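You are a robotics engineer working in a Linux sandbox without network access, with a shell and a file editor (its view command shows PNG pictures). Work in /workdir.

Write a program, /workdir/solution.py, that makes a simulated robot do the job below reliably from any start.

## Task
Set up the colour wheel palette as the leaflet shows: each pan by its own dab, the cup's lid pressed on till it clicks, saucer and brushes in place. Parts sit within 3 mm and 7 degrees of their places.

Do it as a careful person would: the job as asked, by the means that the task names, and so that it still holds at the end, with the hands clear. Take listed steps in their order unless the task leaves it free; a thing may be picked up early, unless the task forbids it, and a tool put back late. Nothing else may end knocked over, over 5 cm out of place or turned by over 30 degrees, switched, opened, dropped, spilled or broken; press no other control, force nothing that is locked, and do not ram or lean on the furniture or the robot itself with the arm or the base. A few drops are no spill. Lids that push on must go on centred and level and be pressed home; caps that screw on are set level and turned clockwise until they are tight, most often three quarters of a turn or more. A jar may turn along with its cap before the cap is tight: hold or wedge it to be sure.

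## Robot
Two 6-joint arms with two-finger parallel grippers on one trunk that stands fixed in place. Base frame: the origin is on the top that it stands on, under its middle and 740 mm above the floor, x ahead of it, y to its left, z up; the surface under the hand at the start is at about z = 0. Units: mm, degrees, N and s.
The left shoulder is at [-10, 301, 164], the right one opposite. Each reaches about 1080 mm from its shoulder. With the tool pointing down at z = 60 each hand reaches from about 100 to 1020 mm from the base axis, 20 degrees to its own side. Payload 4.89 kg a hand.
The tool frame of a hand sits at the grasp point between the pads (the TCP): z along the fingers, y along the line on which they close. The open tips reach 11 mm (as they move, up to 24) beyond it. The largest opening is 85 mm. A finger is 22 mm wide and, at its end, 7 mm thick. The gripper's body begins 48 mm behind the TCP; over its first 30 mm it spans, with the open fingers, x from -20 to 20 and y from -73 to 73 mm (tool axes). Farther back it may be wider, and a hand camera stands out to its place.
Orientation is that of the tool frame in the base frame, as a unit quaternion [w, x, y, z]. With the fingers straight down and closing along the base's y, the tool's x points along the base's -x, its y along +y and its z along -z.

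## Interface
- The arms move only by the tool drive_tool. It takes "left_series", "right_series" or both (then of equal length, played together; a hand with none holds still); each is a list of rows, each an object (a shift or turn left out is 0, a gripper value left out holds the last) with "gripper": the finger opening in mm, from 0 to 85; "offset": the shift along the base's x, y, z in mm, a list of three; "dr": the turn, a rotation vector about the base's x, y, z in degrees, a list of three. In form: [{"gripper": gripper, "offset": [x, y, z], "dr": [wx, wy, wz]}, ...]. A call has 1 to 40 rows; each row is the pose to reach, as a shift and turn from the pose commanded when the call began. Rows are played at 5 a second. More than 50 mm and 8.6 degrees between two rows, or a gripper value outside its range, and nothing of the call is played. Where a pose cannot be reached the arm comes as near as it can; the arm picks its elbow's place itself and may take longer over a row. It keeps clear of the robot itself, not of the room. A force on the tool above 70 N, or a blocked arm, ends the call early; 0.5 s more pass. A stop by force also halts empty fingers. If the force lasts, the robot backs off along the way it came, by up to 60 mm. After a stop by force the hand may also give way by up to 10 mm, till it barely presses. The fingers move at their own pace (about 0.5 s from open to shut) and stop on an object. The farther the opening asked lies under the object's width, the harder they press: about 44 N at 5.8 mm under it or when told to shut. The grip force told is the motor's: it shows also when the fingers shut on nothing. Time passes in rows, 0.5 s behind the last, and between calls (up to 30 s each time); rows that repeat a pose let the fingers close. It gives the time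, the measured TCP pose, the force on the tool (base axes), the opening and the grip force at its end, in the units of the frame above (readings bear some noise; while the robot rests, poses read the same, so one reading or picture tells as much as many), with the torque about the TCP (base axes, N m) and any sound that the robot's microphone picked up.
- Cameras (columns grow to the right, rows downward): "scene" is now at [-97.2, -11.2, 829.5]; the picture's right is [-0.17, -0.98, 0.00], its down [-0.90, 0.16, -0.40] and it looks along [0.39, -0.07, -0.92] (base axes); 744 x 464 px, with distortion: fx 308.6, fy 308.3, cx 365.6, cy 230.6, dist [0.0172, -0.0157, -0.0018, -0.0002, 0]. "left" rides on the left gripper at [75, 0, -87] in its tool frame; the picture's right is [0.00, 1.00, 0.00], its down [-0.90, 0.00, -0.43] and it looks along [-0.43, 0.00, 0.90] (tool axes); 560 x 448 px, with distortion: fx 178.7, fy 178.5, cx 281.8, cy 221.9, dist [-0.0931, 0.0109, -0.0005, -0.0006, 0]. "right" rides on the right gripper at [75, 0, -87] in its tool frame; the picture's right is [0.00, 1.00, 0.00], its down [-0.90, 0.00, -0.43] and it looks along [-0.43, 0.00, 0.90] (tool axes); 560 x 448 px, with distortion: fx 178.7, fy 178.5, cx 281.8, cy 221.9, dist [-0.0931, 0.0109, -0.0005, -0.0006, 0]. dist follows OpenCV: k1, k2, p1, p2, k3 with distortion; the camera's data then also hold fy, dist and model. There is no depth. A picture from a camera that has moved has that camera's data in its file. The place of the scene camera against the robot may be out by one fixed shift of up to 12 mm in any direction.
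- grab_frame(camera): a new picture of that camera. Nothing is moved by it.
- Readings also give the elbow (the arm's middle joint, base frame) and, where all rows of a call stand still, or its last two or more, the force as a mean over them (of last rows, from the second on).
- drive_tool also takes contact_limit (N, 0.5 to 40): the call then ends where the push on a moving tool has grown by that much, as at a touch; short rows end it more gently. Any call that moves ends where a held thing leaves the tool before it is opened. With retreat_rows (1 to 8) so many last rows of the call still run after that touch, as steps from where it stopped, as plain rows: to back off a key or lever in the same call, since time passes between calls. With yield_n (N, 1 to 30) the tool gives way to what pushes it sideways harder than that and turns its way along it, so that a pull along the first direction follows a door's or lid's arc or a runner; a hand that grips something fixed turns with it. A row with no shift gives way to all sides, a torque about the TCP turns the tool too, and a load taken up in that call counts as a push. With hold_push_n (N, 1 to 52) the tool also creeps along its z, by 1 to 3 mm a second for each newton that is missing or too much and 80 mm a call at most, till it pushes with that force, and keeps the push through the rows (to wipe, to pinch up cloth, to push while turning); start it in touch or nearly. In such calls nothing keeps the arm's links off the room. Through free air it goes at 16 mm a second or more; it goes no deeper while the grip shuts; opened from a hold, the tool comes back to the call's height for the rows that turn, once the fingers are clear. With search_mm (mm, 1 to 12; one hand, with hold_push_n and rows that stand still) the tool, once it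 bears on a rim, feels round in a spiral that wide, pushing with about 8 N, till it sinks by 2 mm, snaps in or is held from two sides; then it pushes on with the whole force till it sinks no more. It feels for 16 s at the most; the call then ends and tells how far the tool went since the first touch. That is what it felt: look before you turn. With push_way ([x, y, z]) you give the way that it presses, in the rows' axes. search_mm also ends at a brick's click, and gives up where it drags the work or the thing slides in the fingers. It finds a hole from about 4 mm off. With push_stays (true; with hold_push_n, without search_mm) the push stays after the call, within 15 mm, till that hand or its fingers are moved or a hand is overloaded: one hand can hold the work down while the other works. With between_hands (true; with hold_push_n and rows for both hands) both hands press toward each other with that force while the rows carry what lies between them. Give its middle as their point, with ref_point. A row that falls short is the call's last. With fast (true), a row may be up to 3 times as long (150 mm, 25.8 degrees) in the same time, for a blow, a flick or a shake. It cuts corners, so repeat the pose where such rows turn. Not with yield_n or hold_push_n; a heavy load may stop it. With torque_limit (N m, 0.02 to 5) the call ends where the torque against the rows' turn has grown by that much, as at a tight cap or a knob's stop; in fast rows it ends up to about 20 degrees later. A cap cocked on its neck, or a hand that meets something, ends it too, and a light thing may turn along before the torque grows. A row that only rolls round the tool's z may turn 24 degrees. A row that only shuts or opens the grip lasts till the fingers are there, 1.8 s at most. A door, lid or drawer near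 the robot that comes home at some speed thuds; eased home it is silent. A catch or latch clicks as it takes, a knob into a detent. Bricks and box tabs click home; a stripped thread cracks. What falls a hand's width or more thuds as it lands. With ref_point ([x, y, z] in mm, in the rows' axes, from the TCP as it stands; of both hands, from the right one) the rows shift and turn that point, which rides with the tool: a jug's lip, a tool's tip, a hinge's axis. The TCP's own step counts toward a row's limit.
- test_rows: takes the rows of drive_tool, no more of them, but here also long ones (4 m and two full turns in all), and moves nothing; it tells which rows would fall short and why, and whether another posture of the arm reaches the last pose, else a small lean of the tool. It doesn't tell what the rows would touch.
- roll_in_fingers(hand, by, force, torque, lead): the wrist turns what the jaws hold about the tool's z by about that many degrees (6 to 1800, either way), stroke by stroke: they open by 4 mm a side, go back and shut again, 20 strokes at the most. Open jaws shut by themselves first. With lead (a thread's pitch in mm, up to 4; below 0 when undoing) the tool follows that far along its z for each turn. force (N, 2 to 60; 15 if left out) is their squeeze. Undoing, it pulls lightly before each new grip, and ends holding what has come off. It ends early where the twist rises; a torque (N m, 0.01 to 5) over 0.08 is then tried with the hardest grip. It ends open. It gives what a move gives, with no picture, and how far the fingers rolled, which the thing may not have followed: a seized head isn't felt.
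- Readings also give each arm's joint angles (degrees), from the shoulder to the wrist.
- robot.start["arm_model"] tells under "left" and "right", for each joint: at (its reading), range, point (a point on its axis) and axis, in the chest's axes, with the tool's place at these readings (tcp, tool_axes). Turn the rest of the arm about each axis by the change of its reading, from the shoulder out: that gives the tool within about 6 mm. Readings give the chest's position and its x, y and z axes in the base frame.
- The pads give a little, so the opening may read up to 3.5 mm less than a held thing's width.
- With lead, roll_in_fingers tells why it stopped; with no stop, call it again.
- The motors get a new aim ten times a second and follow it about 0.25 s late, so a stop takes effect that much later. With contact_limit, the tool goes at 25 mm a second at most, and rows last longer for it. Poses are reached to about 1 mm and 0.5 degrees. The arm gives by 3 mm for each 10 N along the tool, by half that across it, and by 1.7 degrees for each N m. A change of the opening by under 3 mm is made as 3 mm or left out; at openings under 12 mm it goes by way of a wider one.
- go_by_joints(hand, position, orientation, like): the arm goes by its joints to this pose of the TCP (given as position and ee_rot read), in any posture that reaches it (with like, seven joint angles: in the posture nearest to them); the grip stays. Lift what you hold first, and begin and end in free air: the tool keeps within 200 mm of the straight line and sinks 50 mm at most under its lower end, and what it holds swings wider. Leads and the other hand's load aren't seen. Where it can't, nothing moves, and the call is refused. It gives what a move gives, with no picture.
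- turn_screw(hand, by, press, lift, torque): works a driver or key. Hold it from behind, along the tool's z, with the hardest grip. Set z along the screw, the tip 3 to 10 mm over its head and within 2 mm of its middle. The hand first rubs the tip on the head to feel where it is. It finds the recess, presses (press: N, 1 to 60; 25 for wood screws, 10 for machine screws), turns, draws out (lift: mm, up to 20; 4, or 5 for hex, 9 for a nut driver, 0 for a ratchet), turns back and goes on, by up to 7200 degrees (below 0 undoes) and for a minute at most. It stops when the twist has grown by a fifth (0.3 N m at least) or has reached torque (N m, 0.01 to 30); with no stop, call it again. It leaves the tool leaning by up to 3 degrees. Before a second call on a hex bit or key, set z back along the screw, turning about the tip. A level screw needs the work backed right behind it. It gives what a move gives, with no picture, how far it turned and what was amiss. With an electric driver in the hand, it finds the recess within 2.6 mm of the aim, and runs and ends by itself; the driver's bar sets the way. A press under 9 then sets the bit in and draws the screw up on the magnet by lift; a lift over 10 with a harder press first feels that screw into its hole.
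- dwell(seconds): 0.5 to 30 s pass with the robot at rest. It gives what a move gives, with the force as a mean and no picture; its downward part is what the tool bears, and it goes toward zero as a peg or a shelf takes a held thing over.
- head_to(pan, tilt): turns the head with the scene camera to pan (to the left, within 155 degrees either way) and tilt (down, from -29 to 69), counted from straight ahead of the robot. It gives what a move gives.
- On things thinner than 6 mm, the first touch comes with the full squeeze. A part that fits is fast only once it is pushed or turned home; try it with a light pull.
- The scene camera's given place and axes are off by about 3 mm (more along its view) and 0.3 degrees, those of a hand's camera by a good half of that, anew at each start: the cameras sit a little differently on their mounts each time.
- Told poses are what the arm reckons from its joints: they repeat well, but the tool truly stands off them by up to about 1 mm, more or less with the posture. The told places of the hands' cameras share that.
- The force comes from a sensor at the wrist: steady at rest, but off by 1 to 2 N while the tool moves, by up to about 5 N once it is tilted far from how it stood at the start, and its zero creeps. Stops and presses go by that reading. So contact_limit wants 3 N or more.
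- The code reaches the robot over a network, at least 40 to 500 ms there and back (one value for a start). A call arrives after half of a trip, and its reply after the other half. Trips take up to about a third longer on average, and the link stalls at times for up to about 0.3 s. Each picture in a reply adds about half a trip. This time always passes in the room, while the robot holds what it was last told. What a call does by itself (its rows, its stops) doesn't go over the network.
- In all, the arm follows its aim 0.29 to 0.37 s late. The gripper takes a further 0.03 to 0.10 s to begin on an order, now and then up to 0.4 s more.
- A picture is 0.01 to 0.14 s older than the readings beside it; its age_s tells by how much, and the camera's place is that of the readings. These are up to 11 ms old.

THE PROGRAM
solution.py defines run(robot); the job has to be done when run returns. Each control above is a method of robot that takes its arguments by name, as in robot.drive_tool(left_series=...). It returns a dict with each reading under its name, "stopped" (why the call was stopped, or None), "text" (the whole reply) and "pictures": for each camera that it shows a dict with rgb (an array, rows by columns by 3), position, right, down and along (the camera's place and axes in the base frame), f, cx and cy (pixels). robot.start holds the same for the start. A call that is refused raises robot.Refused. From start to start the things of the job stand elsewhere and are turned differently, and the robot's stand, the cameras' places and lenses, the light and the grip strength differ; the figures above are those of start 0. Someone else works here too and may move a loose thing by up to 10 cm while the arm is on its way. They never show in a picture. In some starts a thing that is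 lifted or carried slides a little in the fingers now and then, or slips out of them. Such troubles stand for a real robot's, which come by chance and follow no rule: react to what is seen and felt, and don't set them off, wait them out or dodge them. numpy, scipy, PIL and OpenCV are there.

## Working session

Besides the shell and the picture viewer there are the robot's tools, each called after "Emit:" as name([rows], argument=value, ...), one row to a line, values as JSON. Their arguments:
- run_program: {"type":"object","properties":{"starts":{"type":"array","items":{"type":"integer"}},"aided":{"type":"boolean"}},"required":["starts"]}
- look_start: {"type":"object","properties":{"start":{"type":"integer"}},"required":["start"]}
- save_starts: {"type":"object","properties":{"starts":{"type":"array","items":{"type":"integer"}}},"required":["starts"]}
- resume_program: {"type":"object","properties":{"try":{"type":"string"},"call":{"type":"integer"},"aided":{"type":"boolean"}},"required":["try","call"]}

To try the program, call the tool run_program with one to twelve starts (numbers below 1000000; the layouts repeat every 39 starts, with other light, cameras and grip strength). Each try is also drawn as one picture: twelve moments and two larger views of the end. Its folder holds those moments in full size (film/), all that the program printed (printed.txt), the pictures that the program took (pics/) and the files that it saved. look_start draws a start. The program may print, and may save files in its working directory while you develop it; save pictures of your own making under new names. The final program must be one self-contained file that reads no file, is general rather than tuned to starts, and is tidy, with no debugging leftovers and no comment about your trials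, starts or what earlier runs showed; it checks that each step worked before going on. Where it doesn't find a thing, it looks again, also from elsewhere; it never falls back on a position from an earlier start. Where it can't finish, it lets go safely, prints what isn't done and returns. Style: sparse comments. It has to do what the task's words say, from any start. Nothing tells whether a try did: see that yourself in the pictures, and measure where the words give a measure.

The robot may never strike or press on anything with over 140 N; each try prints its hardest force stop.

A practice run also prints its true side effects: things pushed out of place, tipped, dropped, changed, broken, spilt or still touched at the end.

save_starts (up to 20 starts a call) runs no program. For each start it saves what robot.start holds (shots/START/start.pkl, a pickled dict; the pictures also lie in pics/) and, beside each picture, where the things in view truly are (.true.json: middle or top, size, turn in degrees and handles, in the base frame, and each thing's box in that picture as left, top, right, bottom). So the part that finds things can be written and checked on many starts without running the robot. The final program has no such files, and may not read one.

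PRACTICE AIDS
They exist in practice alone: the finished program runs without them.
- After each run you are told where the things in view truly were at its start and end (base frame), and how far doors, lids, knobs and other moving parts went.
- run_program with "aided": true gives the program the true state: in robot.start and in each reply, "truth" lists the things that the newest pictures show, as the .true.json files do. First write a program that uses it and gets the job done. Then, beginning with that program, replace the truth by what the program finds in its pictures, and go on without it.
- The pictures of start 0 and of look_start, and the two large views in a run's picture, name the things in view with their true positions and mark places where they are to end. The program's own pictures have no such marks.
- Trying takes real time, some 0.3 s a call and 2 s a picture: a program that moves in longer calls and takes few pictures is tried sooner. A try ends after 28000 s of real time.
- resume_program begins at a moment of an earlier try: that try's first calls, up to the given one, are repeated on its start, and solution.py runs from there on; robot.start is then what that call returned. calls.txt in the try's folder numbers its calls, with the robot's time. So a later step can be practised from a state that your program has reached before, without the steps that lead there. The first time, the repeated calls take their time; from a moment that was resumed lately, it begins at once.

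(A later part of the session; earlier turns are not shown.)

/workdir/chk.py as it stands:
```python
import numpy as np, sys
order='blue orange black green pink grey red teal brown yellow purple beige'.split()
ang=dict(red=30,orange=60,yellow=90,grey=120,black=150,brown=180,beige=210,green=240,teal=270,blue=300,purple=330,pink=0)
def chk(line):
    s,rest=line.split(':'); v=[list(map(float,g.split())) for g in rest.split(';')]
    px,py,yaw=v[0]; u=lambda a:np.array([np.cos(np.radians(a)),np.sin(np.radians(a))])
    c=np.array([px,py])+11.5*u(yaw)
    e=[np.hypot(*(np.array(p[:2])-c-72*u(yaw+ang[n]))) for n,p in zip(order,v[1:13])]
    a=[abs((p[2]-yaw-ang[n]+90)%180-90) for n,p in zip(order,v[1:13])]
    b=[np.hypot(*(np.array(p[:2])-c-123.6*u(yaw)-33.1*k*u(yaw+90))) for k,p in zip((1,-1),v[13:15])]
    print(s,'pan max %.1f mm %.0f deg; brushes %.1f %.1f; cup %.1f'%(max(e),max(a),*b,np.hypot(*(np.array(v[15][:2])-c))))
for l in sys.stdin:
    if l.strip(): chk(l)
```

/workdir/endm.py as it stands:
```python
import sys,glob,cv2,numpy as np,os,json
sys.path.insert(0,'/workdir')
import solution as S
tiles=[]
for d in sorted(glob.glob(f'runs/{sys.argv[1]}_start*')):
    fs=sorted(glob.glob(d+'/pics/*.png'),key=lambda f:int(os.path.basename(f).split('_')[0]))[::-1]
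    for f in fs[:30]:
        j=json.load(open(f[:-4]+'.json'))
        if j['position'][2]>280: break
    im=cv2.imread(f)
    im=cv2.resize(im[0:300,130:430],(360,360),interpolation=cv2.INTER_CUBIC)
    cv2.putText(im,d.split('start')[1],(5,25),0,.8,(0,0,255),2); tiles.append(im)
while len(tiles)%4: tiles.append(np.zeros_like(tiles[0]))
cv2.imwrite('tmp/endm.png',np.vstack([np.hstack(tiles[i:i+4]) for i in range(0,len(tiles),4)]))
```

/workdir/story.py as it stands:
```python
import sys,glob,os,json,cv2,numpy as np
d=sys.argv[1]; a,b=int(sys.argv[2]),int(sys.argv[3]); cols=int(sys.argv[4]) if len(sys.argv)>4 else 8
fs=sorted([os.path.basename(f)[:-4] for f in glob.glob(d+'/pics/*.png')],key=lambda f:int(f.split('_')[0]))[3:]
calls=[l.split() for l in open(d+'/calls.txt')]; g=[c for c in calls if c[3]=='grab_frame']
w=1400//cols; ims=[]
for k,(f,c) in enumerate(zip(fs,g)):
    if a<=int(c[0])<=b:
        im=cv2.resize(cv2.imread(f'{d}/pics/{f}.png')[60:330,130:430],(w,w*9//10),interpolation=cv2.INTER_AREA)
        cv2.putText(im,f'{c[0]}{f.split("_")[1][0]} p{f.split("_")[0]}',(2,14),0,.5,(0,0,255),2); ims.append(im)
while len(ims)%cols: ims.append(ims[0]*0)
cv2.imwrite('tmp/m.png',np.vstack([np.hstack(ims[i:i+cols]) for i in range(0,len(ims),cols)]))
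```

Emit:
run_program(starts=[31202,31207,31210,31215,31216,31221,31223,31224,31226,31228,31231,31237], aided=false)

```text
start 31202: the program ran to its end; ended at 1218 s after 752 calls; force stops 0; side effects: none; picture: runs/066_start31202/film.png
truly, at the start (base frame, mm): colour wheel palette middle [301.0, -118.0, 18.0], turned -80.0 degrees; blue paint pan middle [177.0, 299.0, 8.0], turned 53.0 degrees; orange paint pan middle [217.0, 180.0, 14.0], turned 2.0 degrees; black paint pan middle [217.0, 112.0, 14.0], turned 12.0 degrees; green paint pan middle [281.0, 280.0, 14.0], turned 158.0 degrees; pink paint pan middle [323.0, 226.0, 14.0], turned -51.0 degrees; grey paint pan middle [317.0, 99.0, 14.0], turned 122.0 degrees; red paint pan middle [189.0, -347.0, 14.0], turned -158.0 degrees; teal paint pan middle [217.0, -420.0, 14.0], turned -12.0 degrees; brown paint pan middle [218.0, -508.0, 14.0], turned -50.0 degrees; yellow paint pan middle [267.0, -344.0, 14.0], turned 132.0 degrees; purple paint pan middle [272.0, -456.0, 14.0], turned -98.0 degrees; beige paint pan middle [340.0, -538.0, 11.0], turned 15.0 degrees; wash brush middle [362.0, -432.0, 76.0], turned -90.0 degrees; quill brush middle [362.0, -494.0, 76.0], turned -90.0 degrees; water cup middle [397.0, 131.0, 28.0], turned 28.0 degrees
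truly, at the end (base frame, mm): colour wheel palette middle [302.0, -119.0, 18.0], turned -80.0 degrees; blue paint pan middle [249.0, -177.0, 17.0], turned -140.0 degrees; orange paint pan middle [371.0, -156.0, 17.0], turned -20.0 degrees; black paint pan middle [329.0, -63.0, 17.0], turned 69.0 degrees; green paint pan middle [237.0, -105.0, 17.0], turned -20.0 degrees; pink paint pan middle [316.0, -202.0, 17.0], turned 99.0 degrees; grey paint pan middle [360.0, -85.0, 17.0], turned 40.0 degrees; red paint pan middle [351.0, -186.0, 17.0], turned -50.0 degrees; teal paint pan middle [233.0, -143.0, 17.0], turned 10.0 degrees; brown paint pan middle [293.0, -59.0, 17.0], turned -81.0 degrees; yellow paint pan middle [375.0, -119.0, 17.0], turned -170.0 degrees; purple paint pan middle [280.0, -198.0, 17.0], turned -111.0 degrees; beige paint pan middle [258.0, -75.0, 17.0], turned -50.0 degrees; wash brush middle [358.0, -247.0, 79.0], turned -91.0 degrees; quill brush middle [292.0, -258.0, 79.0], turned -50.0 degrees; water cup middle [304.0, -131.0, 31.0], turned 28.0 degrees
yellow pan: it does not go in
blue pan: it does not go in
blue pan: the grip missed (37.2 mm)
blue pan: it slipped out of the fingers
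lid: no grip can be reached
Everything is in its place.

start 31207: the program ran to its end; ended at 855 s after 638 calls; force stops 0; side effects: none; picture: runs/066_start31207/film.png
truly, at the start (base frame, mm): colour wheel palette middle [302.0, -20.0, 18.0], turned -90.0 degrees; blue paint pan middle [207.0, 335.0, 14.0], turned 178.0 degrees; orange paint pan middle [247.0, 283.0, 14.0], turned 2.0 degrees; black paint pan middle [214.0, 223.0, 14.0], turned 9.0 degrees; green paint pan middle [292.0, 401.0, 12.0], turned -124.0 degrees; pink paint pan middle [332.0, 275.0, 14.0], turned 74.0 degrees; grey paint pan middle [284.0, 219.0, 14.0], turned 0.0 degrees; red paint pan middle [217.0, -252.0, 14.0], turned 1.0 degrees; yellow paint pan middle [308.0, -246.0, 14.0], turned 67.0 degrees; purple paint pan middle [240.0, -316.0, 14.0], turned 25.0 degrees; beige paint pan middle [287.0, -388.0, 14.0], turned 11.0 degrees; wash brush middle [362.0, -332.0, 76.0], turned -90.0 degrees; quill brush middle [362.0, -394.0, 76.0], turned -90.0 degrees; water cup middle [369.0, 184.0, 28.0], turned -57.0 degrees; glazed saucer middle [392.0, -220.0, 15.0], turned -66.0 degrees; splash lid middle [357.0, 400.0, 10.0], turned 168.0 degrees
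truly, at the end (base frame, mm): colour wheel palette middle [301.0, -21.0, 18.0], turned -90.0 degrees; blue paint pan middle [239.0, -68.0, 17.0], turned 30.0 degrees; orange paint pan middle [364.0, -68.0, 17.0], turned -30.0 degrees; black paint pan middle [337.0, 29.0, 17.0], turned -120.0 degrees; green paint pan middle [239.0, 3.0, 17.0], turned 150.0 degrees; pink paint pan middle [302.0, -104.0, 17.0], turned -91.0 degrees; grey paint pan middle [364.0, 4.0, 17.0], turned 30.0 degrees; red paint pan middle [337.0, -95.0, 17.0], turned 120.0 degrees; teal paint pan middle [229.0, -33.0, 17.0], turned 1.0 degrees; brown paint pan middle [301.0, 40.0, 17.0], turned -90.0 degrees; yellow paint pan middle [374.0, -32.0, 17.0], turned 0.0 degrees; purple paint pan middle [266.0, -95.0, 17.0], turned 60.0 degrees; beige paint pan middle [265.0, 29.0, 17.0], turned 120.0 degrees; wash brush middle [335.0, -156.0, 79.0], turned -101.0 degrees; quill brush middle [269.0, -156.0, 79.0], turned -100.0 degrees; water cup middle [301.0, -33.0, 31.0], turned -88.0 degrees
blue pan: it is not where it was
teal pan: it slipped out of the fingers
lid: the looks at it do not agree
Everything is in its place.

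start 31210: the program ran to its end; ended at 851 s after 608 calls; force stops 0; side effects: none; picture: runs/066_start31210/film.png
truly, at the start (base frame, mm): colour wheel palette middle [318.0, -27.0, 18.0], turned -89.0 degrees; blue paint pan middle [226.0, 383.0, 14.0], turned -165.0 degrees; orange paint pan middle [237.0, 289.0, 14.0], turned -164.0 degrees; black paint pan middle [215.0, 219.0, 14.0], turned 8.0 degrees; green paint pan middle [278.0, 366.0, 14.0], turned -149.0 degrees; pink paint pan middle [349.0, 328.0, 14.0], turned 173.0 degrees; grey paint pan middle [328.0, 245.0, 14.0], turned 33.0 degrees; red paint pan middle [214.0, -224.0, 14.0], turned -173.0 degrees; teal paint pan middle [172.0, -350.0, 11.0], turned -100.0 degrees; brown paint pan middle [214.0, -420.0, 14.0], turned 89.0 degrees; yellow paint pan middle [310.0, -237.0, 14.0], turned 93.0 degrees; purple paint pan middle [307.0, -298.0, 14.0], turned -148.0 degrees; beige paint pan middle [288.0, -417.0, 14.0], turned -142.0 degrees; wash brush middle [362.0, -332.0, 76.0], turned -90.0 degrees; quill brush middle [362.0, -394.0, 76.0], turned -90.0 degrees; water cup middle [415.0, 257.0, 26.0], turned -4.0 degrees
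truly, at the end (base frame, mm): colour wheel palette middle [316.0, -29.0, 18.0], turned -89.0 degrees; blue paint pan middle [254.0, -78.0, 17.0], turned 31.0 degrees; orange paint pan middle [379.0, -76.0, 17.0], turned 151.0 degrees; black paint pan middle [351.0, 22.0, 17.0], turned -119.0 degrees; green paint pan middle [253.0, -5.0, 17.0], turned 150.0 degrees; pink paint pan middle [317.0, -113.0, 17.0], turned 91.0 degrees; grey paint pan middle [378.0, -4.0, 17.0], turned 30.0 degrees; red paint pan middle [353.0, -102.0, 17.0], turned -59.0 degrees; teal paint pan middle [245.0, -42.0, 17.0], turned -179.0 degrees; brown paint pan middle [315.0, 31.0, 17.0], turned 90.0 degrees; yellow paint pan middle [388.0, -40.0, 17.0], turned -179.0 degrees; purple paint pan middle [281.0, -103.0, 17.0], turned -119.0 degrees; beige paint pan middle [279.0, 21.0, 17.0], turned -59.0 degrees; wash brush middle [351.0, -164.0, 79.0], turned -99.0 degrees; quill brush middle [285.0, -165.0, 79.0], turned -60.0 degrees; water cup middle [316.0, -41.0, 31.0], turned -8.0 degrees
beige pan: it is not where it was
Everything is in its place.

start 31215: the program ran to its end; ended at 781 s after 520 calls; force stops 0; side effects: none; picture: runs/066_start31215/film.png
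truly, at the start (base frame, mm): colour wheel palette middle [315.0, -137.0, 18.0], turned -86.0 degrees; blue paint pan middle [200.0, 230.0, 14.0], turned 60.0 degrees; orange paint pan middle [217.0, 180.0, 14.0], turned 2.0 degrees; black paint pan middle [217.0, 112.0, 14.0], turned 12.0 degrees; green paint pan middle [273.0, 206.0, 14.0], turned -83.0 degrees; pink paint pan middle [289.0, 158.0, 14.0], turned 98.0 degrees; grey paint pan middle [300.0, 72.0, 13.0], turned -39.0 degrees; red paint pan middle [239.0, -394.0, 14.0], turned 135.0 degrees; teal paint pan middle [250.0, -450.0, 14.0], turned -8.0 degrees; brown paint pan middle [218.0, -536.0, 14.0], turned -174.0 degrees; yellow paint pan middle [307.0, -377.0, 14.0], turned -153.0 degrees; purple paint pan middle [303.0, -442.0, 14.0], turned 3.0 degrees; beige paint pan middle [317.0, -509.0, 14.0], turned 22.0 degrees; wash brush middle [379.0, -438.0, 76.0], turned -78.0 degrees; quill brush middle [391.0, -499.0, 76.0], turned -78.0 degrees; water cup middle [362.0, 112.0, 28.0], turned -90.0 degrees
truly, at the end (base frame, mm): colour wheel palette middle [315.0, -138.0, 18.0], turned -86.0 degrees; blue paint pan middle [256.0, -190.0, 17.0], turned -146.0 degrees; orange paint pan middle [380.0, -182.0, 17.0], turned -26.0 degrees; black paint pan middle [348.0, -86.0, 17.0], turned -116.0 degrees; green paint pan middle [252.0, -118.0, 17.0], turned -26.0 degrees; pink paint pan middle [321.0, -222.0, 17.0], turned 94.0 degrees; grey paint pan middle [376.0, -110.0, 17.0], turned -147.0 degrees; red paint pan middle [356.0, -210.0, 17.0], turned 124.0 degrees; teal paint pan middle [244.0, -154.0, 17.0], turned 3.0 degrees; brown paint pan middle [312.0, -78.0, 17.0], turned -86.0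 degrees; yellow paint pan middle [387.0, -146.0, 17.0], turned -176.0 degrees; purple paint pan middle [283.0, -215.0, 17.0], turned 64.0 degrees; beige paint pan middle [276.0, -90.0, 17.0], turned -56.0 degrees; wash brush middle [357.0, -271.0, 79.0], turned -83.0 degrees; quill brush middle [291.0, -275.0, 79.0], turned -84.0 degrees; water cup middle [315.0, -150.0, 31.0], turned -96.0 degrees
Everything is in its place.

start 31216: the program ran to its end; ended at 868 s after 622 calls; force stops 0; side effects: none; picture: runs/066_start31216/film.png
truly, at the start (base frame, mm): colour wheel palette middle [317.0, -104.0, 18.0], turned -91.0 degrees; blue paint pan middle [194.0, 230.0, 14.0], turned -32.0 degrees; orange paint pan middle [175.0, 179.0, 12.0], turned -168.0 degrees; black paint pan middle [203.0, 118.0, 14.0], turned -22.0 degrees; green paint pan middle [288.0, 260.0, 14.0], turned 58.0 degrees; pink paint pan middle [346.0, 163.0, 14.0], turned -169.0 degrees; grey paint pan middle [287.0, 112.0, 14.0], turned 4.0 degrees; red paint pan middle [179.0, -318.0, 13.0], turned 2.0 degrees; teal paint pan middle [217.0, -420.0, 14.0], turned -12.0 degrees; brown paint pan middle [237.0, -474.0, 14.0], turned 101.0 degrees; yellow paint pan middle [268.0, -336.0, 14.0], turned 97.0 degrees; purple paint pan middle [265.0, -414.0, 14.0], turned -85.0 degrees; beige paint pan middle [319.0, -475.0, 14.0], turned 148.0 degrees; wash brush middle [362.0, -432.0, 76.0], turned -90.0 degrees; quill brush middle [362.0, -494.0, 76.0], turned -90.0 degrees; water cup middle [385.0, 103.0, 28.0], turned -93.0 degrees
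truly, at the end (base frame, mm): colour wheel palette middle [316.0, -104.0, 18.0], turned -89.0 degrees; blue paint pan middle [255.0, -152.0, 17.0], turned 31.0 degrees; orange paint pan middle [378.0, -150.0, 17.0], turned 151.0 degrees; black paint pan middle [351.0, -52.0, 17.0], turned -120.0 degrees; green paint pan middle [253.0, -80.0, 17.0], turned -29.0 degrees; pink paint pan middle [317.0, -187.0, 17.0], turned 91.0 degrees; grey paint pan middle [378.0, -79.0, 17.0], turned 31.0 degrees; red paint pan middle [352.0, -177.0, 17.0], turned -59.0 degrees; teal paint pan middle [244.0, -116.0, 17.0], turned 1.0 degrees; brown paint pan middle [315.0, -43.0, 17.0], turned 91.0 degrees; yellow paint pan middle [388.0, -114.0, 17.0], turned -179.0 degrees; purple paint pan middle [281.0, -178.0, 17.0], turned -119.0 degrees; beige paint pan middle [279.0, -54.0, 17.0], turned -59.0 degrees; wash brush middle [351.0, -239.0, 79.0], turned -98.0 degrees; quill brush middle [285.0, -240.0, 79.0], turned -79.0 degrees; water cup middle [316.0, -116.0, 31.0], turned -81.0 degrees
purple pan: the hand stopped short of the grip
beige pan: the hand stopped short of the grip
beige pan: the hand stopped short of the grip
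beige pan: the hand stopped short of the grip
Everything is in its place.

start 31221: the program ran to its end; ended at 954 s after 583 calls; force stops 0; side effects: none; picture: runs/066_start31221/film.png
truly, at the start (base frame, mm): colour wheel palette middle [311.0, -129.0, 18.0], turned -95.0 degrees; blue paint pan middle [236.0, 249.0, 14.0], turned -26.0 degrees; orange paint pan middle [172.0, 200.0, 11.0], turned -92.0 degrees; black paint pan middle [189.0, 126.0, 14.0], turned -101.0 degrees; green paint pan middle [318.0, 288.0, 13.0], turned 96.0 degrees; pink paint pan middle [287.0, 180.0, 14.0], turned -1.0 degrees; grey paint pan middle [270.0, 111.0, 14.0], turned -29.0 degrees; red paint pan middle [193.0, -341.0, 14.0], turned -134.0 degrees; teal paint pan middle [208.0, -432.0, 14.0], turned -79.0 degrees; brown paint pan middle [257.0, -538.0, 11.0], turned -12.0 degrees; yellow paint pan middle [249.0, -342.0, 14.0], turned 115.0 degrees; purple paint pan middle [297.0, -421.0, 14.0], turned -154.0 degrees; beige paint pan middle [287.0, -488.0, 14.0], turned 11.0 degrees; wash brush middle [362.0, -432.0, 76.0], turned -90.0 degrees; quill brush middle [362.0, -494.0, 76.0], turned -90.0 degrees; water cup middle [362.0, 112.0, 28.0], turned -90.0 degrees
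truly, at the end (base frame, mm): colour wheel palette middle [311.0, -129.0, 18.0], turned -94.0 degrees; blue paint pan middle [245.0, -172.0, 17.0], turned -154.0 degrees; orange paint pan middle [369.0, -181.0, 17.0], turned -35.0 degrees; black paint pan middle [351.0, -82.0, 17.0], turned -124.0 degrees; green paint pan middle [250.0, -100.0, 17.0], turned 145.0 degrees; pink paint pan middle [304.0, -212.0, 17.0], turned -95.0 degrees; grey paint pan middle [375.0, -110.0, 17.0], turned 25.0 degrees; red paint pan middle [341.0, -206.0, 17.0], turned -64.0 degrees; teal paint pan middle [238.0, -135.0, 17.0], turned -4.0 degrees; brown paint pan middle [316.0, -70.0, 17.0], turned -95.0 degrees; yellow paint pan middle [382.0, -146.0, 17.0], turned 175.0 degrees; purple paint pan middle [269.0, -200.0, 17.0], turned -124.0 degrees; beige paint pan middle [279.0, -76.0, 17.0], turned 116.0 degrees; wash brush middle [333.0, -266.0, 79.0], turned -86.0 degrees; quill brush middle [267.0, -261.0, 79.0], turned -64.0 degrees; water cup middle [310.0, -141.0, 31.0], turned -104.0 degrees
brown pan: it slipped out of the fingers
Everything is in its place.

start 31223: the program ran to its end; ended at 841 s after 560 calls; force stops 0; side effects: none; picture: runs/066_start31223/film.png
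truly, at the start (base frame, mm): colour wheel palette middle [311.0, -19.0, 18.0], turned -90.0 degrees; blue paint pan middle [195.0, 349.0, 14.0], turned -71.0 degrees; orange paint pan middle [203.0, 284.0, 14.0], turned -68.0 degrees; black paint pan middle [175.0, 221.0, 12.0], turned -22.0 degrees; green paint pan middle [284.0, 363.0, 14.0], turned -148.0 degrees; pink paint pan middle [258.0, 273.0, 14.0], turned 133.0 degrees; grey paint pan middle [286.0, 200.0, 14.0], turned 0.0 degrees; red paint pan middle [204.0, -218.0, 14.0], turned 59.0 degrees; teal paint pan middle [217.0, -320.0, 14.0], turned -12.0 degrees; brown paint pan middle [217.0, -371.0, 14.0], turned 162.0 degrees; yellow paint pan middle [267.0, -241.0, 14.0], turned 109.0 degrees; purple paint pan middle [315.0, -313.0, 14.0], turned 146.0 degrees; beige paint pan middle [321.0, -428.0, 13.0], turned 52.0 degrees; wash brush middle [362.0, -332.0, 76.0], turned -90.0 degrees; quill brush middle [362.0, -394.0, 76.0], turned -90.0 degrees; water cup middle [349.0, 216.0, 28.0], turned 13.0 degrees
truly, at the end (base frame, mm): colour wheel palette middle [312.0, -21.0, 18.0], turned -90.0 degrees; blue paint pan middle [249.0, -68.0, 17.0], turned 30.0 degrees; orange paint pan middle [374.0, -69.0, 17.0], turned -30.0 degrees; black paint pan middle [348.0, 29.0, 17.0], turned -119.0 degrees; green paint pan middle [249.0, 4.0, 17.0], turned 149.0 degrees; pink paint pan middle [312.0, -104.0, 17.0], turned 90.0 degrees; grey paint pan middle [374.0, 2.0, 17.0], turned -150.0 degrees; red paint pan middle [348.0, -95.0, 17.0], turned -60.0 degrees; teal paint pan middle [240.0, -32.0, 17.0], turned -1.0 degrees; brown paint pan middle [313.0, 40.0, 17.0], turned -90.0 degrees; yellow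 paint pan middle [384.0, -33.0, 17.0], turned 180.0 degrees; purple paint pan middle [276.0, -94.0, 17.0], turned -120.0 degrees; beige paint pan middle [276.0, 30.0, 17.0], turned 120.0 degrees; wash brush middle [344.0, -156.0, 79.0], turned -81.0 degrees; quill brush middle [277.0, -156.0, 79.0], turned -80.0 degrees; water cup middle [311.0, -32.0, 31.0], turned 22.0 degrees
purple pan: it is not where it was
Everything is in its place.

start 31224: the program ran to its end; ended at 918 s after 685 calls; force stops 0; side effects: none; picture: runs/066_start31224/film.png
truly, at the start (base frame, mm): colour wheel palette middle [274.0, 8.0, 18.0], turned -5.0 degrees; blue paint pan middle [186.0, 385.0, 12.0], turned -39.0 degrees; orange paint pan middle [177.0, 293.0, 14.0], turned 65.0 degrees; black paint pan middle [170.0, 215.0, 12.0], turned 93.0 degrees; green paint pan middle [315.0, 397.0, 8.0], turned -177.0 degrees; pink paint pan middle [267.0, 279.0, 14.0], turned 79.0 degrees; grey paint pan middle [297.0, 221.0, 14.0], turned 176.0 degrees; red paint pan middle [237.0, -226.0, 14.0], turned -6.0 degrees; teal paint pan middle [214.0, -350.0, 14.0], turned -48.0 degrees; brown paint pan middle [228.0, -415.0, 14.0], turned -170.0 degrees; yellow paint pan middle [283.0, -205.0, 13.0], turned -59.0 degrees; purple paint pan middle [288.0, -299.0, 14.0], turned -43.0 degrees; beige paint pan middle [294.0, -401.0, 14.0], turned -168.0 degrees; wash brush middle [374.0, -315.0, 76.0], turned -81.0 degrees; quill brush middle [383.0, -376.0, 76.0], turned -81.0 degrees; water cup middle [394.0, 221.0, 28.0], turned -37.0 degrees
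truly, at the end (base frame, mm): colour wheel palette middle [271.0, 5.0, 18.0], turned -4.0 degrees; blue paint pan middle [314.0, -61.0, 17.0], turned -64.0 degrees; orange paint pan middle [323.0, 64.0, 17.0], turned -124.0 degrees; black paint pan middle [222.0, 45.0, 17.0], turned 146.0 degrees; green paint pan middle [242.0, -56.0, 17.0], turned 55.0 degrees; pink paint pan middle [354.0, -1.0, 17.0], turned -4.0 degrees; grey paint pan middle [250.0, 68.0, 17.0], turned 116.0 degrees; red paint pan middle [347.0, 36.0, 17.0], turned 26.0 degrees; teal paint pan middle [277.0, -68.0, 17.0], turned -94.0 degrees; brown paint pan middle [210.0, 8.0, 17.0], turned 176.0 degrees; yellow paint pan middle [287.0, 75.0, 17.0], turned -94.0 degrees; purple paint pan middle [342.0, -36.0, 17.0], turned -34.0 degrees; beige paint pan middle [218.0, -28.0, 17.0], turned -154.0 degrees; wash brush middle [407.0, 28.0, 79.0], turned -45.0 degrees; quill brush middle [404.0, -37.0, 79.0], turned -85.0 degrees; water cup middle [282.0, 5.0, 31.0], turned -40.0 degrees
grey pan: it is not where it was
Everything is in its place.

start 31226: the program ran to its end; ended at 879 s after 571 calls; force stops 0; side effects: none; picture: runs/066_start31226/film.png
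truly, at the start (base frame, mm): colour wheel palette middle [248.0, 1.0, 18.0], turned -88.0 degrees; blue paint pan middle [181.0, 378.0, 14.0], turned -122.0 degrees; orange paint pan middle [201.0, 265.0, 14.0], turned 138.0 degrees; black paint pan middle [232.0, 207.0, 14.0], turned 152.0 degrees; green paint pan middle [305.0, 389.0, 14.0], turned -96.0 degrees; pink paint pan middle [276.0, 269.0, 14.0], turned -128.0 degrees; grey paint pan middle [288.0, 208.0, 14.0], turned -138.0 degrees; red paint pan middle [231.0, -214.0, 12.0], turned -170.0 degrees; teal paint pan middle [187.0, -335.0, 14.0], turned 138.0 degrees; brown paint pan middle [235.0, -431.0, 14.0], turned -165.0 degrees; yellow paint pan middle [291.0, -260.0, 14.0], turned -8.0 degrees; purple paint pan middle [277.0, -311.0, 14.0], turned 96.0 degrees; beige paint pan middle [283.0, -424.0, 14.0], turned -78.0 degrees; wash brush middle [365.0, -340.0, 76.0], turned -90.0 degrees; quill brush middle [365.0, -402.0, 76.0], turned -90.0 degrees; water cup middle [381.0, 249.0, 28.0], turned -40.0 degrees
truly, at the end (base frame, mm): colour wheel palette middle [246.0, -1.0, 18.0], turned -89.0 degrees; blue paint pan middle [185.0, -50.0, 17.0], turned -149.0 degrees; orange paint pan middle [310.0, -47.0, 17.0], turned -29.0 degrees; black paint pan middle [281.0, 50.0, 17.0], turned 61.0 degrees; green paint pan middle [184.0, 21.0, 17.0], turned -29.0 degrees; pink paint pan middle [248.0, -85.0, 17.0], turned -89.0 degrees; grey paint pan middle [308.0, 25.0, 17.0], turned -149.0 degrees; red paint pan middle [284.0, -74.0, 17.0], turned -58.0 degrees; teal paint pan middle [175.0, -15.0, 17.0], turned -178.0 degrees; brown paint pan middle [245.0, 59.0, 17.0], turned 91.0 degrees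; yellow paint pan middle [319.0, -12.0, 17.0], turned 1.0 degrees; purple paint pan middle [212.0, -76.0, 17.0], turned 61.0 degrees; beige paint pan middle [208.0, 48.0, 17.0], turned -59.0 degrees; wash brush middle [283.0, -136.0, 79.0], turned -99.0 degrees; quill brush middle [217.0, -138.0, 79.0], turned -39.0 degrees; water cup middle [246.0, -13.0, 31.0], turned -49.0 degrees
Everything is in its place.

start 31228: the program ran to its end; ended at 738 s after 600 calls; force stops 0; side effects: none; picture: runs/066_start31228/film.png
truly, at the start (base frame, mm): colour wheel palette middle [253.0, -40.0, 18.0], turned -11.0 degrees; blue paint pan middle [246.0, 352.0, 14.0], turned -143.0 degrees; orange paint pan middle [230.0, 261.0, 14.0], turned 17.0 degrees; black paint pan middle [250.0, 160.0, 13.0], turned 105.0 degrees; green paint pan middle [292.0, 386.0, 12.0], turned -88.0 degrees; pink paint pan middle [289.0, 271.0, 14.0], turned 0.0 degrees; grey paint pan middle [301.0, 170.0, 14.0], turned 100.0 degrees; red paint pan middle [241.0, -294.0, 14.0], turned 109.0 degrees; teal paint pan middle [231.0, -368.0, 14.0], turned -55.0 degrees; brown paint pan middle [250.0, -435.0, 14.0], turned 166.0 degrees; yellow paint pan middle [297.0, -278.0, 14.0], turned -7.0 degrees; purple paint pan middle [303.0, -365.0, 14.0], turned -156.0 degrees; beige paint pan middle [329.0, -418.0, 14.0], turned 95.0 degrees; wash brush middle [373.0, -357.0, 76.0], turned -89.0 degrees; quill brush middle [374.0, -419.0, 76.0], turned -89.0 degrees; water cup middle [366.0, 204.0, 28.0], turned -89.0 degrees
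truly, at the end (base frame, mm): colour wheel palette middle [254.0, -41.0, 18.0], turned -11.0 degrees; blue paint pan middle [288.0, -111.0, 17.0], turned -71.0 degrees; orange paint pan middle [312.0, 12.0, 17.0], turned -131.0 degrees; black paint pan middle [211.0, 5.0, 17.0], turned -41.0 degrees; green paint pan middle [217.0, -98.0, 17.0], turned 49.0 degrees; pink paint pan middle [335.0, -57.0, 17.0], turned -11.0 degrees; grey paint pan middle [242.0, 26.0, 17.0], turned 109.0 degrees; red paint pan middle [333.0, -19.0, 17.0], turned 19.0 degrees; teal paint pan middle [252.0, -113.0, 17.0], turned -101.0 degrees; brown paint pan middle [194.0, -29.0, 17.0], turned 169.0 degrees; yellow paint pan middle [278.0, 28.0, 17.0], turned 79.0 degrees; purple paint pan middle [319.0, -90.0, 17.0], turned -41.0 degrees; beige paint pan middle [197.0, -67.0, 17.0], turned -161.0 degrees; wash brush middle [393.0, -33.0, 79.0], turned -81.0 degrees; quill brush middle [381.0, -99.0, 79.0], turned -80.0 degrees; water cup middle [264.0, -43.0, 31.0], turned -78.0 degrees
teal pan: the looks at it do not agree
saucer: it is not where it was
Everything is in its place.

start 31231: the program ran to its end; ended at 831 s after 587 calls; force stops 0; side effects: none; picture: runs/066_start31231/film.png
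truly, at the start (base frame, mm): colour wheel palette middle [301.0, -16.0, 18.0], turned -90.0 degrees; blue paint pan middle [226.0, 338.0, 14.0], turned 130.0 degrees; orange paint pan middle [220.0, 285.0, 14.0], turned -3.0 degrees; black paint pan middle [215.0, 217.0, 14.0], turned 7.0 degrees; green paint pan middle [291.0, 397.0, 12.0], turned -103.0 degrees; pink paint pan middle [290.0, 279.0, 14.0], turned -6.0 degrees; grey paint pan middle [284.0, 212.0, 14.0], turned -1.0 degrees; red paint pan middle [182.0, -227.0, 14.0], turned -114.0 degrees; teal paint pan middle [227.0, -291.0, 14.0], turned 101.0 degrees; brown paint pan middle [210.0, -415.0, 14.0], turned 41.0 degrees; yellow paint pan middle [280.0, -252.0, 14.0], turned -13.0 degrees; purple paint pan middle [273.0, -320.0, 14.0], turned -14.0 degrees; beige paint pan middle [285.0, -365.0, 14.0], turned 162.0 degrees; wash brush middle [347.0, -338.0, 76.0], turned -95.0 degrees; quill brush middle [341.0, -400.0, 76.0], turned -95.0 degrees; water cup middle [388.0, 220.0, 28.0], turned 54.0 degrees
truly, at the end (base frame, mm): colour wheel palette middle [300.0, -13.0, 18.0], turned -90.0 degrees; blue paint pan middle [238.0, -62.0, 17.0], turned 31.0 degrees; orange paint pan middle [363.0, -61.0, 17.0], turned -30.0 degrees; black paint pan middle [335.0, 37.0, 17.0], turned -120.0 degrees; green paint pan middle [237.0, 11.0, 17.0], turned 150.0 degrees; pink paint pan middle [301.0, -97.0, 17.0], turned -90.0 degrees; grey paint pan middle [362.0, 12.0, 17.0], turned 30.0 degrees; red paint pan middle [336.0, -87.0, 17.0], turned -60.0 degrees; teal paint pan middle [228.0, -26.0, 17.0], turned -179.0 degrees; brown paint pan middle [300.0, 47.0, 17.0], turned 90.0 degrees; yellow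 paint pan middle [372.0, -25.0, 17.0], turned 0.0 degrees; purple paint pan middle [264.0, -88.0, 17.0], turned 60.0 degrees; beige paint pan middle [264.0, 37.0, 17.0], turned -60.0 degrees; wash brush middle [334.0, -149.0, 79.0], turned -103.0 degrees; quill brush middle [267.0, -149.0, 79.0], turned -44.0 degrees; water cup middle [300.0, -25.0, 31.0], turned 45.0 degrees
brown pan: stopped in row 6 (right hand): the held thing left the tool; the commanded pose is now the measured one
Everything is in its place.

start 31237: the program ran to its end; ended at 936 s after 582 calls; force stops 0; side effects: none; picture: runs/066_start31237/film.png
truly, at the start (base frame, mm): colour wheel palette middle [235.0, -29.0, 18.0], turned -2.0 degrees; blue paint pan middle [198.0, 311.0, 14.0], turned 13.0 degrees; orange paint pan middle [205.0, 255.0, 14.0], turned 90.0 degrees; black paint pan middle [226.0, 178.0, 14.0], turned 24.0 degrees; green paint pan middle [207.0, 363.0, 12.0], turned -11.0 degrees; pink paint pan middle [281.0, 259.0, 14.0], turned 10.0 degrees; grey paint pan middle [296.0, 219.0, 14.0], turned 1.0 degrees; red paint pan middle [234.0, -207.0, 8.0], turned 178.0 degrees; teal paint pan middle [237.0, -302.0, 14.0], turned -98.0 degrees; brown paint pan middle [226.0, -399.0, 14.0], turned 50.0 degrees; yellow paint pan middle [294.0, -262.0, 14.0], turned -12.0 degrees; purple paint pan middle [296.0, -309.0, 14.0], turned -154.0 degrees; beige paint pan middle [285.0, -397.0, 14.0], turned 7.0 degrees; wash brush middle [363.0, -346.0, 76.0], turned -94.0 degrees; quill brush middle [359.0, -408.0, 76.0], turned -94.0 degrees; water cup middle [398.0, 220.0, 28.0], turned 82.0 degrees
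truly, at the end (base frame, mm): colour wheel palette middle [232.0, -32.0, 18.0], turned -2.0 degrees; blue paint pan middle [278.0, -96.0, 17.0], turned -62.0 degrees; orange paint pan middle [282.0, 28.0, 17.0], turned 58.0 degrees; black paint pan middle [183.0, 7.0, 17.0], turned -32.0 degrees; green paint pan middle [206.0, -93.0, 17.0], turned 58.0 degrees; pink paint pan middle [316.0, -35.0, 17.0], turned -2.0 degrees; grey paint pan middle [211.0, 31.0, 17.0], turned -62.0 degrees; red paint pan middle [307.0, 1.0, 17.0], turned -152.0 degrees; teal paint pan middle [241.0, -104.0, 17.0], turned -92.0 degrees; brown paint pan middle [172.0, -30.0, 17.0], turned -2.0 degrees; yellow paint pan middle [247.0, 40.0, 17.0], turned 88.0 degrees; purple paint pan middle [304.0, -71.0, 17.0], turned 148.0 degrees; beige paint pan middle [180.0, -66.0, 17.0], turned 28.0 degrees; wash brush middle [369.0, -5.0, 79.0], turned -99.0 degrees; quill brush middle [366.0, -70.0, 79.0], turned -97.0 degrees; water cup middle [244.0, -32.0, 31.0], turned 79.0 degrees
green pan: it is not where it was
teal pan: it is not where it was
Everything is in its place.
```

```bash
cd /workdir && cat > tmp/t066.txt <<'E'
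27324: 272 7 -4; 315 -59 116; 325 65 -124; 225 47 146; 243 -53 57; 356 0 -4; 253 70 116; 349 37 26; 278 -66 -94; 212 11 175; 289 77 -94; 343 -35 -34; 219 -26 -154; 409 30; 405 -37; 284 6
19537: 234 -29 -2; 279 -93 -62; 283 31 -122; 184 9 -32; 207 -91 58; 317 -32 -2; 212 34 -62; 309 4 -152; 244 -101 -92; 174 -27 -1; 248 42 88; 306 -67 148; 182 -64 28; 371 0; 368 -67; 245 -29
31202: 302 -119 -80; 249 -177 -140; 371 -156 -20; 329 -63 69; 237 -105 -20; 316 -202 99; 360 -85 40; 351 -186 -50; 233 -143 10; 293 -59 -81; 375 -119 -170; 280 -198 -111; 258 -75 -50; 358 -247; 292 -258; 304 -131
31207: 301 -21 -90; 239 -68 30; 364 -68 -30; 337 29 -120; 239 3 150; 302 -104 -91; 364 4 30; 337 -95 120; 229 -33 1; 301 40 -90; 374 -32 0; 266 -95 60; 265 29 120; 335 -156; 269 -156; 301 -33
31210: 316 -29 -89; 254 -78 31; 379 -76 151; 351 22 -119; 253 -5 150; 317 -113 91; 378 -4 30; 353 -102 -59; 245 -42 -179; 315 31 90; 388 -40 -179; 281 -103 -119; 279 21 -59; 351 -164; 285 -165; 316 -41
31215: 315 -138 -86; 256 -190 -146; 380 -182 -26; 348 -86 -116; 252 -118 -26; 321 -222 94; 376 -110 -147; 356 -210 124; 244 -154 3; 312 -78 -86; 387 -146 -176; 283 -215 64; 276 -90 -56; 357 -271; 291 -275; 315 -150
31216: 316 -104 -89; 255 -152 31; 378 -150 151; 351 -52 -120; 253 -80 -29; 317 -187 91; 378 -79 31; 352 -177 -59; 244 -116 1; 315 -43 91; 388 -114 -179; 281 -178 -119; 279 -54 -59; 351 -239; 285 -240; 316 -116
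31221: 311 -129 -94; 245 -172 -154; 369 -181 -35; 351 -82 -124; 250 -100 145; 304 -212 -95; 375 -110 25; 341 -206 -64; 238 -135 -4; 316 -70 -95; 382 -146 175; 269 -200 -124; 279 -76 116; 333 -266; 267 -261; 310 -141
31223: 312 -21 -90; 249 -68 30; 374 -69 -30; 348 29 -119; 249 4 149; 312 -104 90; 374 2 -150; 348 -95 -60; 240 -32 -1; 313 40 -90; 384 -33 180; 276 -94 -120; 276 30 120; 344 -156; 277 -156; 311 -32
31224: 271 5 -4; 314 -61 -64; 323 64 -124; 222 45 146; 242 -56 55; 354 -1 -4; 250 68 116; 347 36 26; 277 -68 -94; 210 8 176; 287 75 -94; 342 -36 -34; 218 -28 -154; 407 28; 404 -37; 282 5
31226: 246 -1 -89; 185 -50 -149; 310 -47 -29; 281 50 61; 184 21 -29; 248 -85 -89; 308 25 -149; 284 -74 -58; 175 -15 -178; 245 59 91; 319 -12 1; 212 -76 61; 208 48 -59; 283 -136; 217 -138; 246 -13
31228: 254 -41 -11; 288 -111 -71; 312 12 -131; 211 5 -41; 217 -98 49; 335 -57 -11; 242 26 109; 333 -19 19; 252 -113 -101; 194 -29 169; 278 28 79; 319 -90 -41; 197 -67 -161; 393 -33; 381 -99; 264 -43
31231: 300 -13 -90; 238 -62 31; 363 -61 -30; 335 37 -120; 237 11 150; 301 -97 -90; 362 12 30; 336 -87 -60; 228 -26 -179; 300 47 90; 372 -25 0; 264 -88 60; 264 37 -60; 334 -149; 267 -149; 300 -25
31237: 232 -32 -2; 278 -96 -62; 282 28 58; 183 7 -32; 206 -93 58; 316 -35 -2; 211 31 -62; 307 1 -152; 241 -104 -92; 172 -30 -2; 247 40 88; 304 -71 148; 180 -66 28; 369 -5; 366 -70; 244 -32
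E
python3 chk.py < tmp/t066.txt; python3 endm.py 065; cp tmp/endm.png tmp/endm65.png; python3 endm.py 066; python3 -c "
import cv2,numpy as np
cv2.imwrite('tmp/endm.png',np.vstack([cv2.imread('tmp/endm.png'),cv2.imread('tmp/endm65.png')]))"
```

```text
27324 pan max 1.5 mm 1 deg; brushes 0.6 1.6; cup 0.6
19537 pan max 1.1 mm 1 deg; brushes 1.0 0.2; cup 0.6
31202 pan max 1.6 mm 1 deg; brushes 0.7 0.9; cup 0.7
31207 pan max 1.1 mm 1 deg; brushes 0.9 1.1; cup 0.5
31210 pan max 0.8 mm 1 deg; brushes 0.7 0.4; cup 0.5
31215 pan max 1.7 mm 1 deg; brushes 0.7 0.4; cup 1.0
31216 pan max 1.3 mm 1 deg; brushes 0.7 0.4; cup 0.5
31221 pan max 1.6 mm 1 deg; brushes 1.6 1.6; cup 0.6
31223 pan max 1.5 mm 1 deg; brushes 1.1 1.9; cup 1.1
31224 pan max 1.4 mm 1 deg; brushes 1.2 0.7; cup 0.9
31226 pan max 1.7 mm 1 deg; brushes 1.6 2.2; cup 0.5
31228 pan max 1.2 mm 0 deg; brushes 1.3 0.7; cup 1.3
31231 pan max 1.5 mm 1 deg; brushes 1.3 0.9; cup 0.5
31237 pan max 1.4 mm 0 deg; brushes 1.6 0.2; cup 0.6
```

View /workdir/tmp/endm.png

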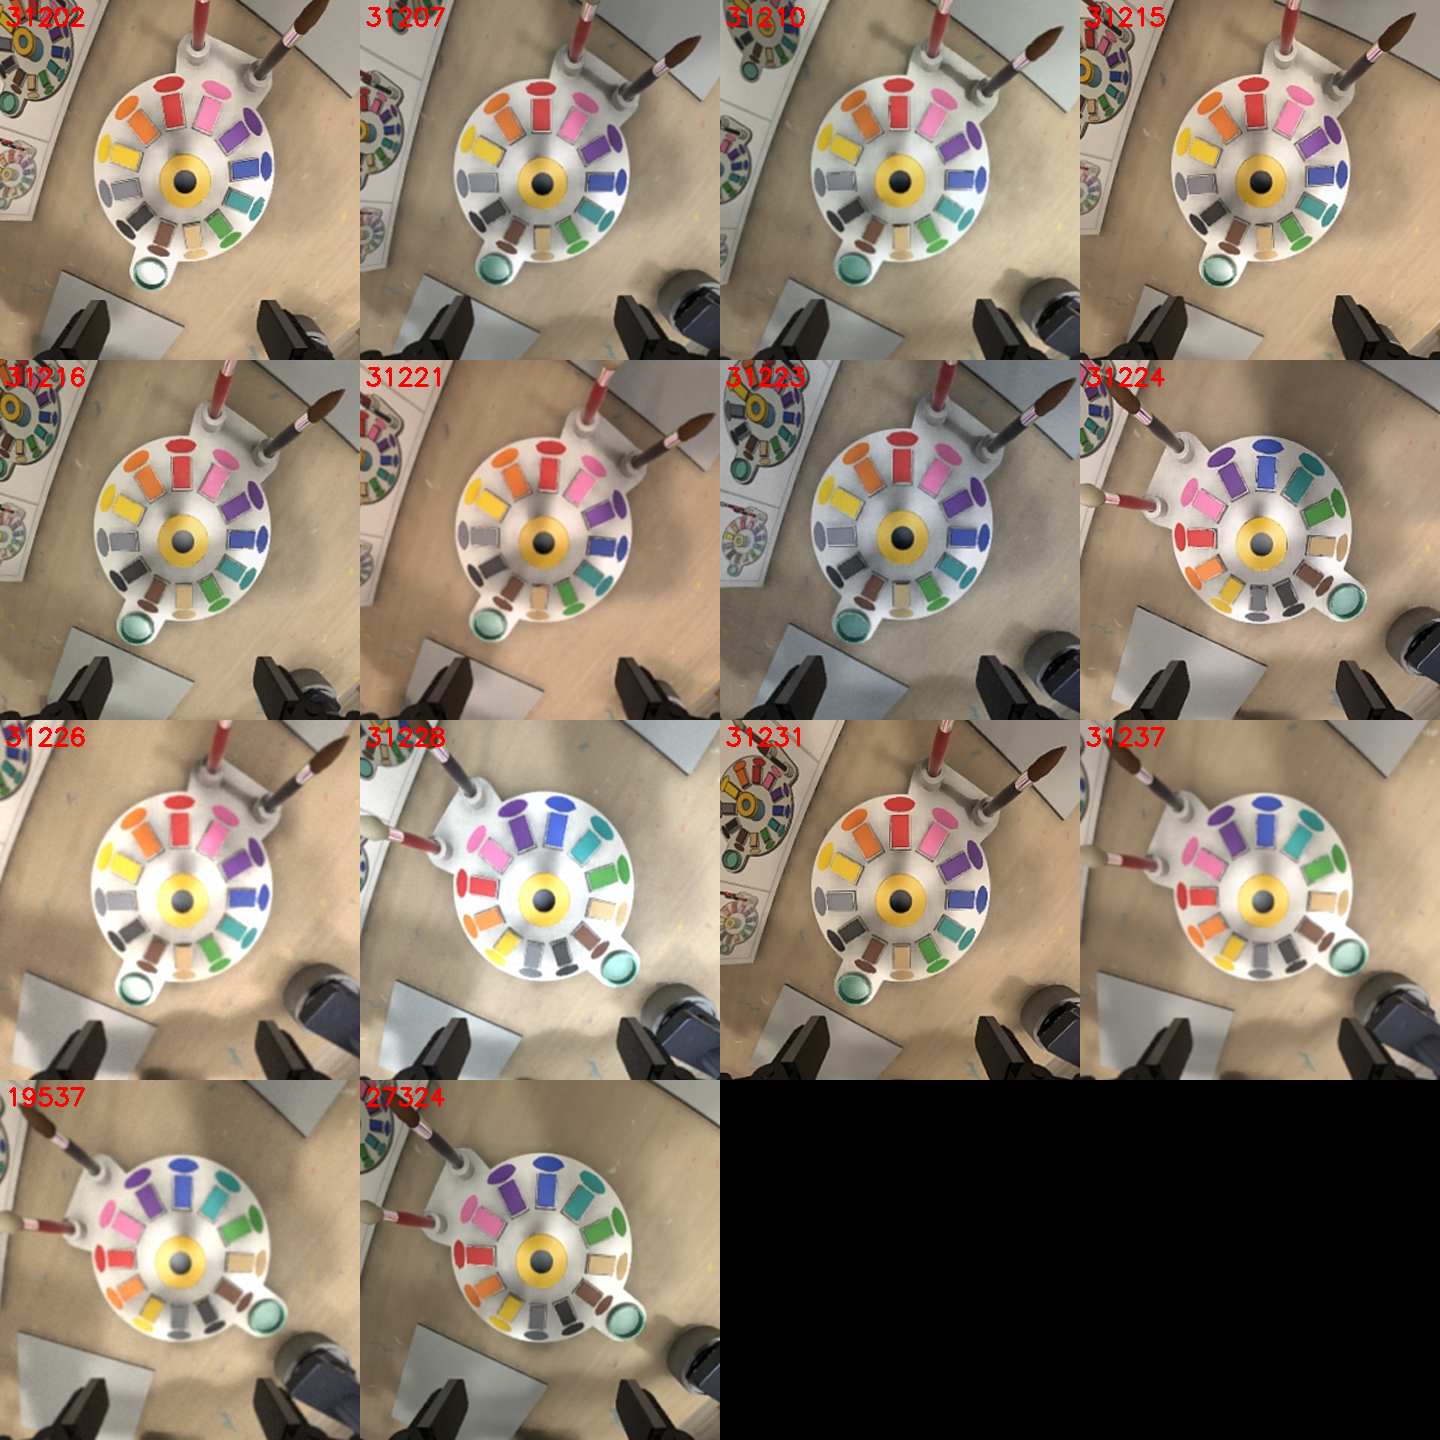

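```bash
cd /workdir && python3 story.py runs/065_start27324 490 545 8 && cp tmp/m.png tmp/m1.png && python3 story.py runs/066_start31228 485 555 8 && python3 -c "
import cv2,numpy as np
a,b=cv2.imread('tmp/m1.png'),cv2.imread('tmp/m.png')
cv2.imwrite('tmp/m.png',np.vstack([a,a[:14]*0+255,b]))"; md5sum solution.py runs/066_start31237/solution.py; grep -nE "open\(|truth|imwrite|pickle|\bos\b" solution.py; grep -n "#" solution.py | grep -v -- "-----"
```

```text
43c6ed75f61f12f2afa8d0a9cd547c25  solution.py
43c6ed75f61f12f2afa8d0a9cd547c25  runs/066_start31237/solution.py
318:PAINTS = {  # in the leaflet's order: direction on the wheel, hue, saturation, lightness against the surroundings
799:        hues = (54, 66)  # the second when overexposed
1635:                if arm.pose[2, 3] > tools[k][2, 3] + 11:  # it has met another thing
```

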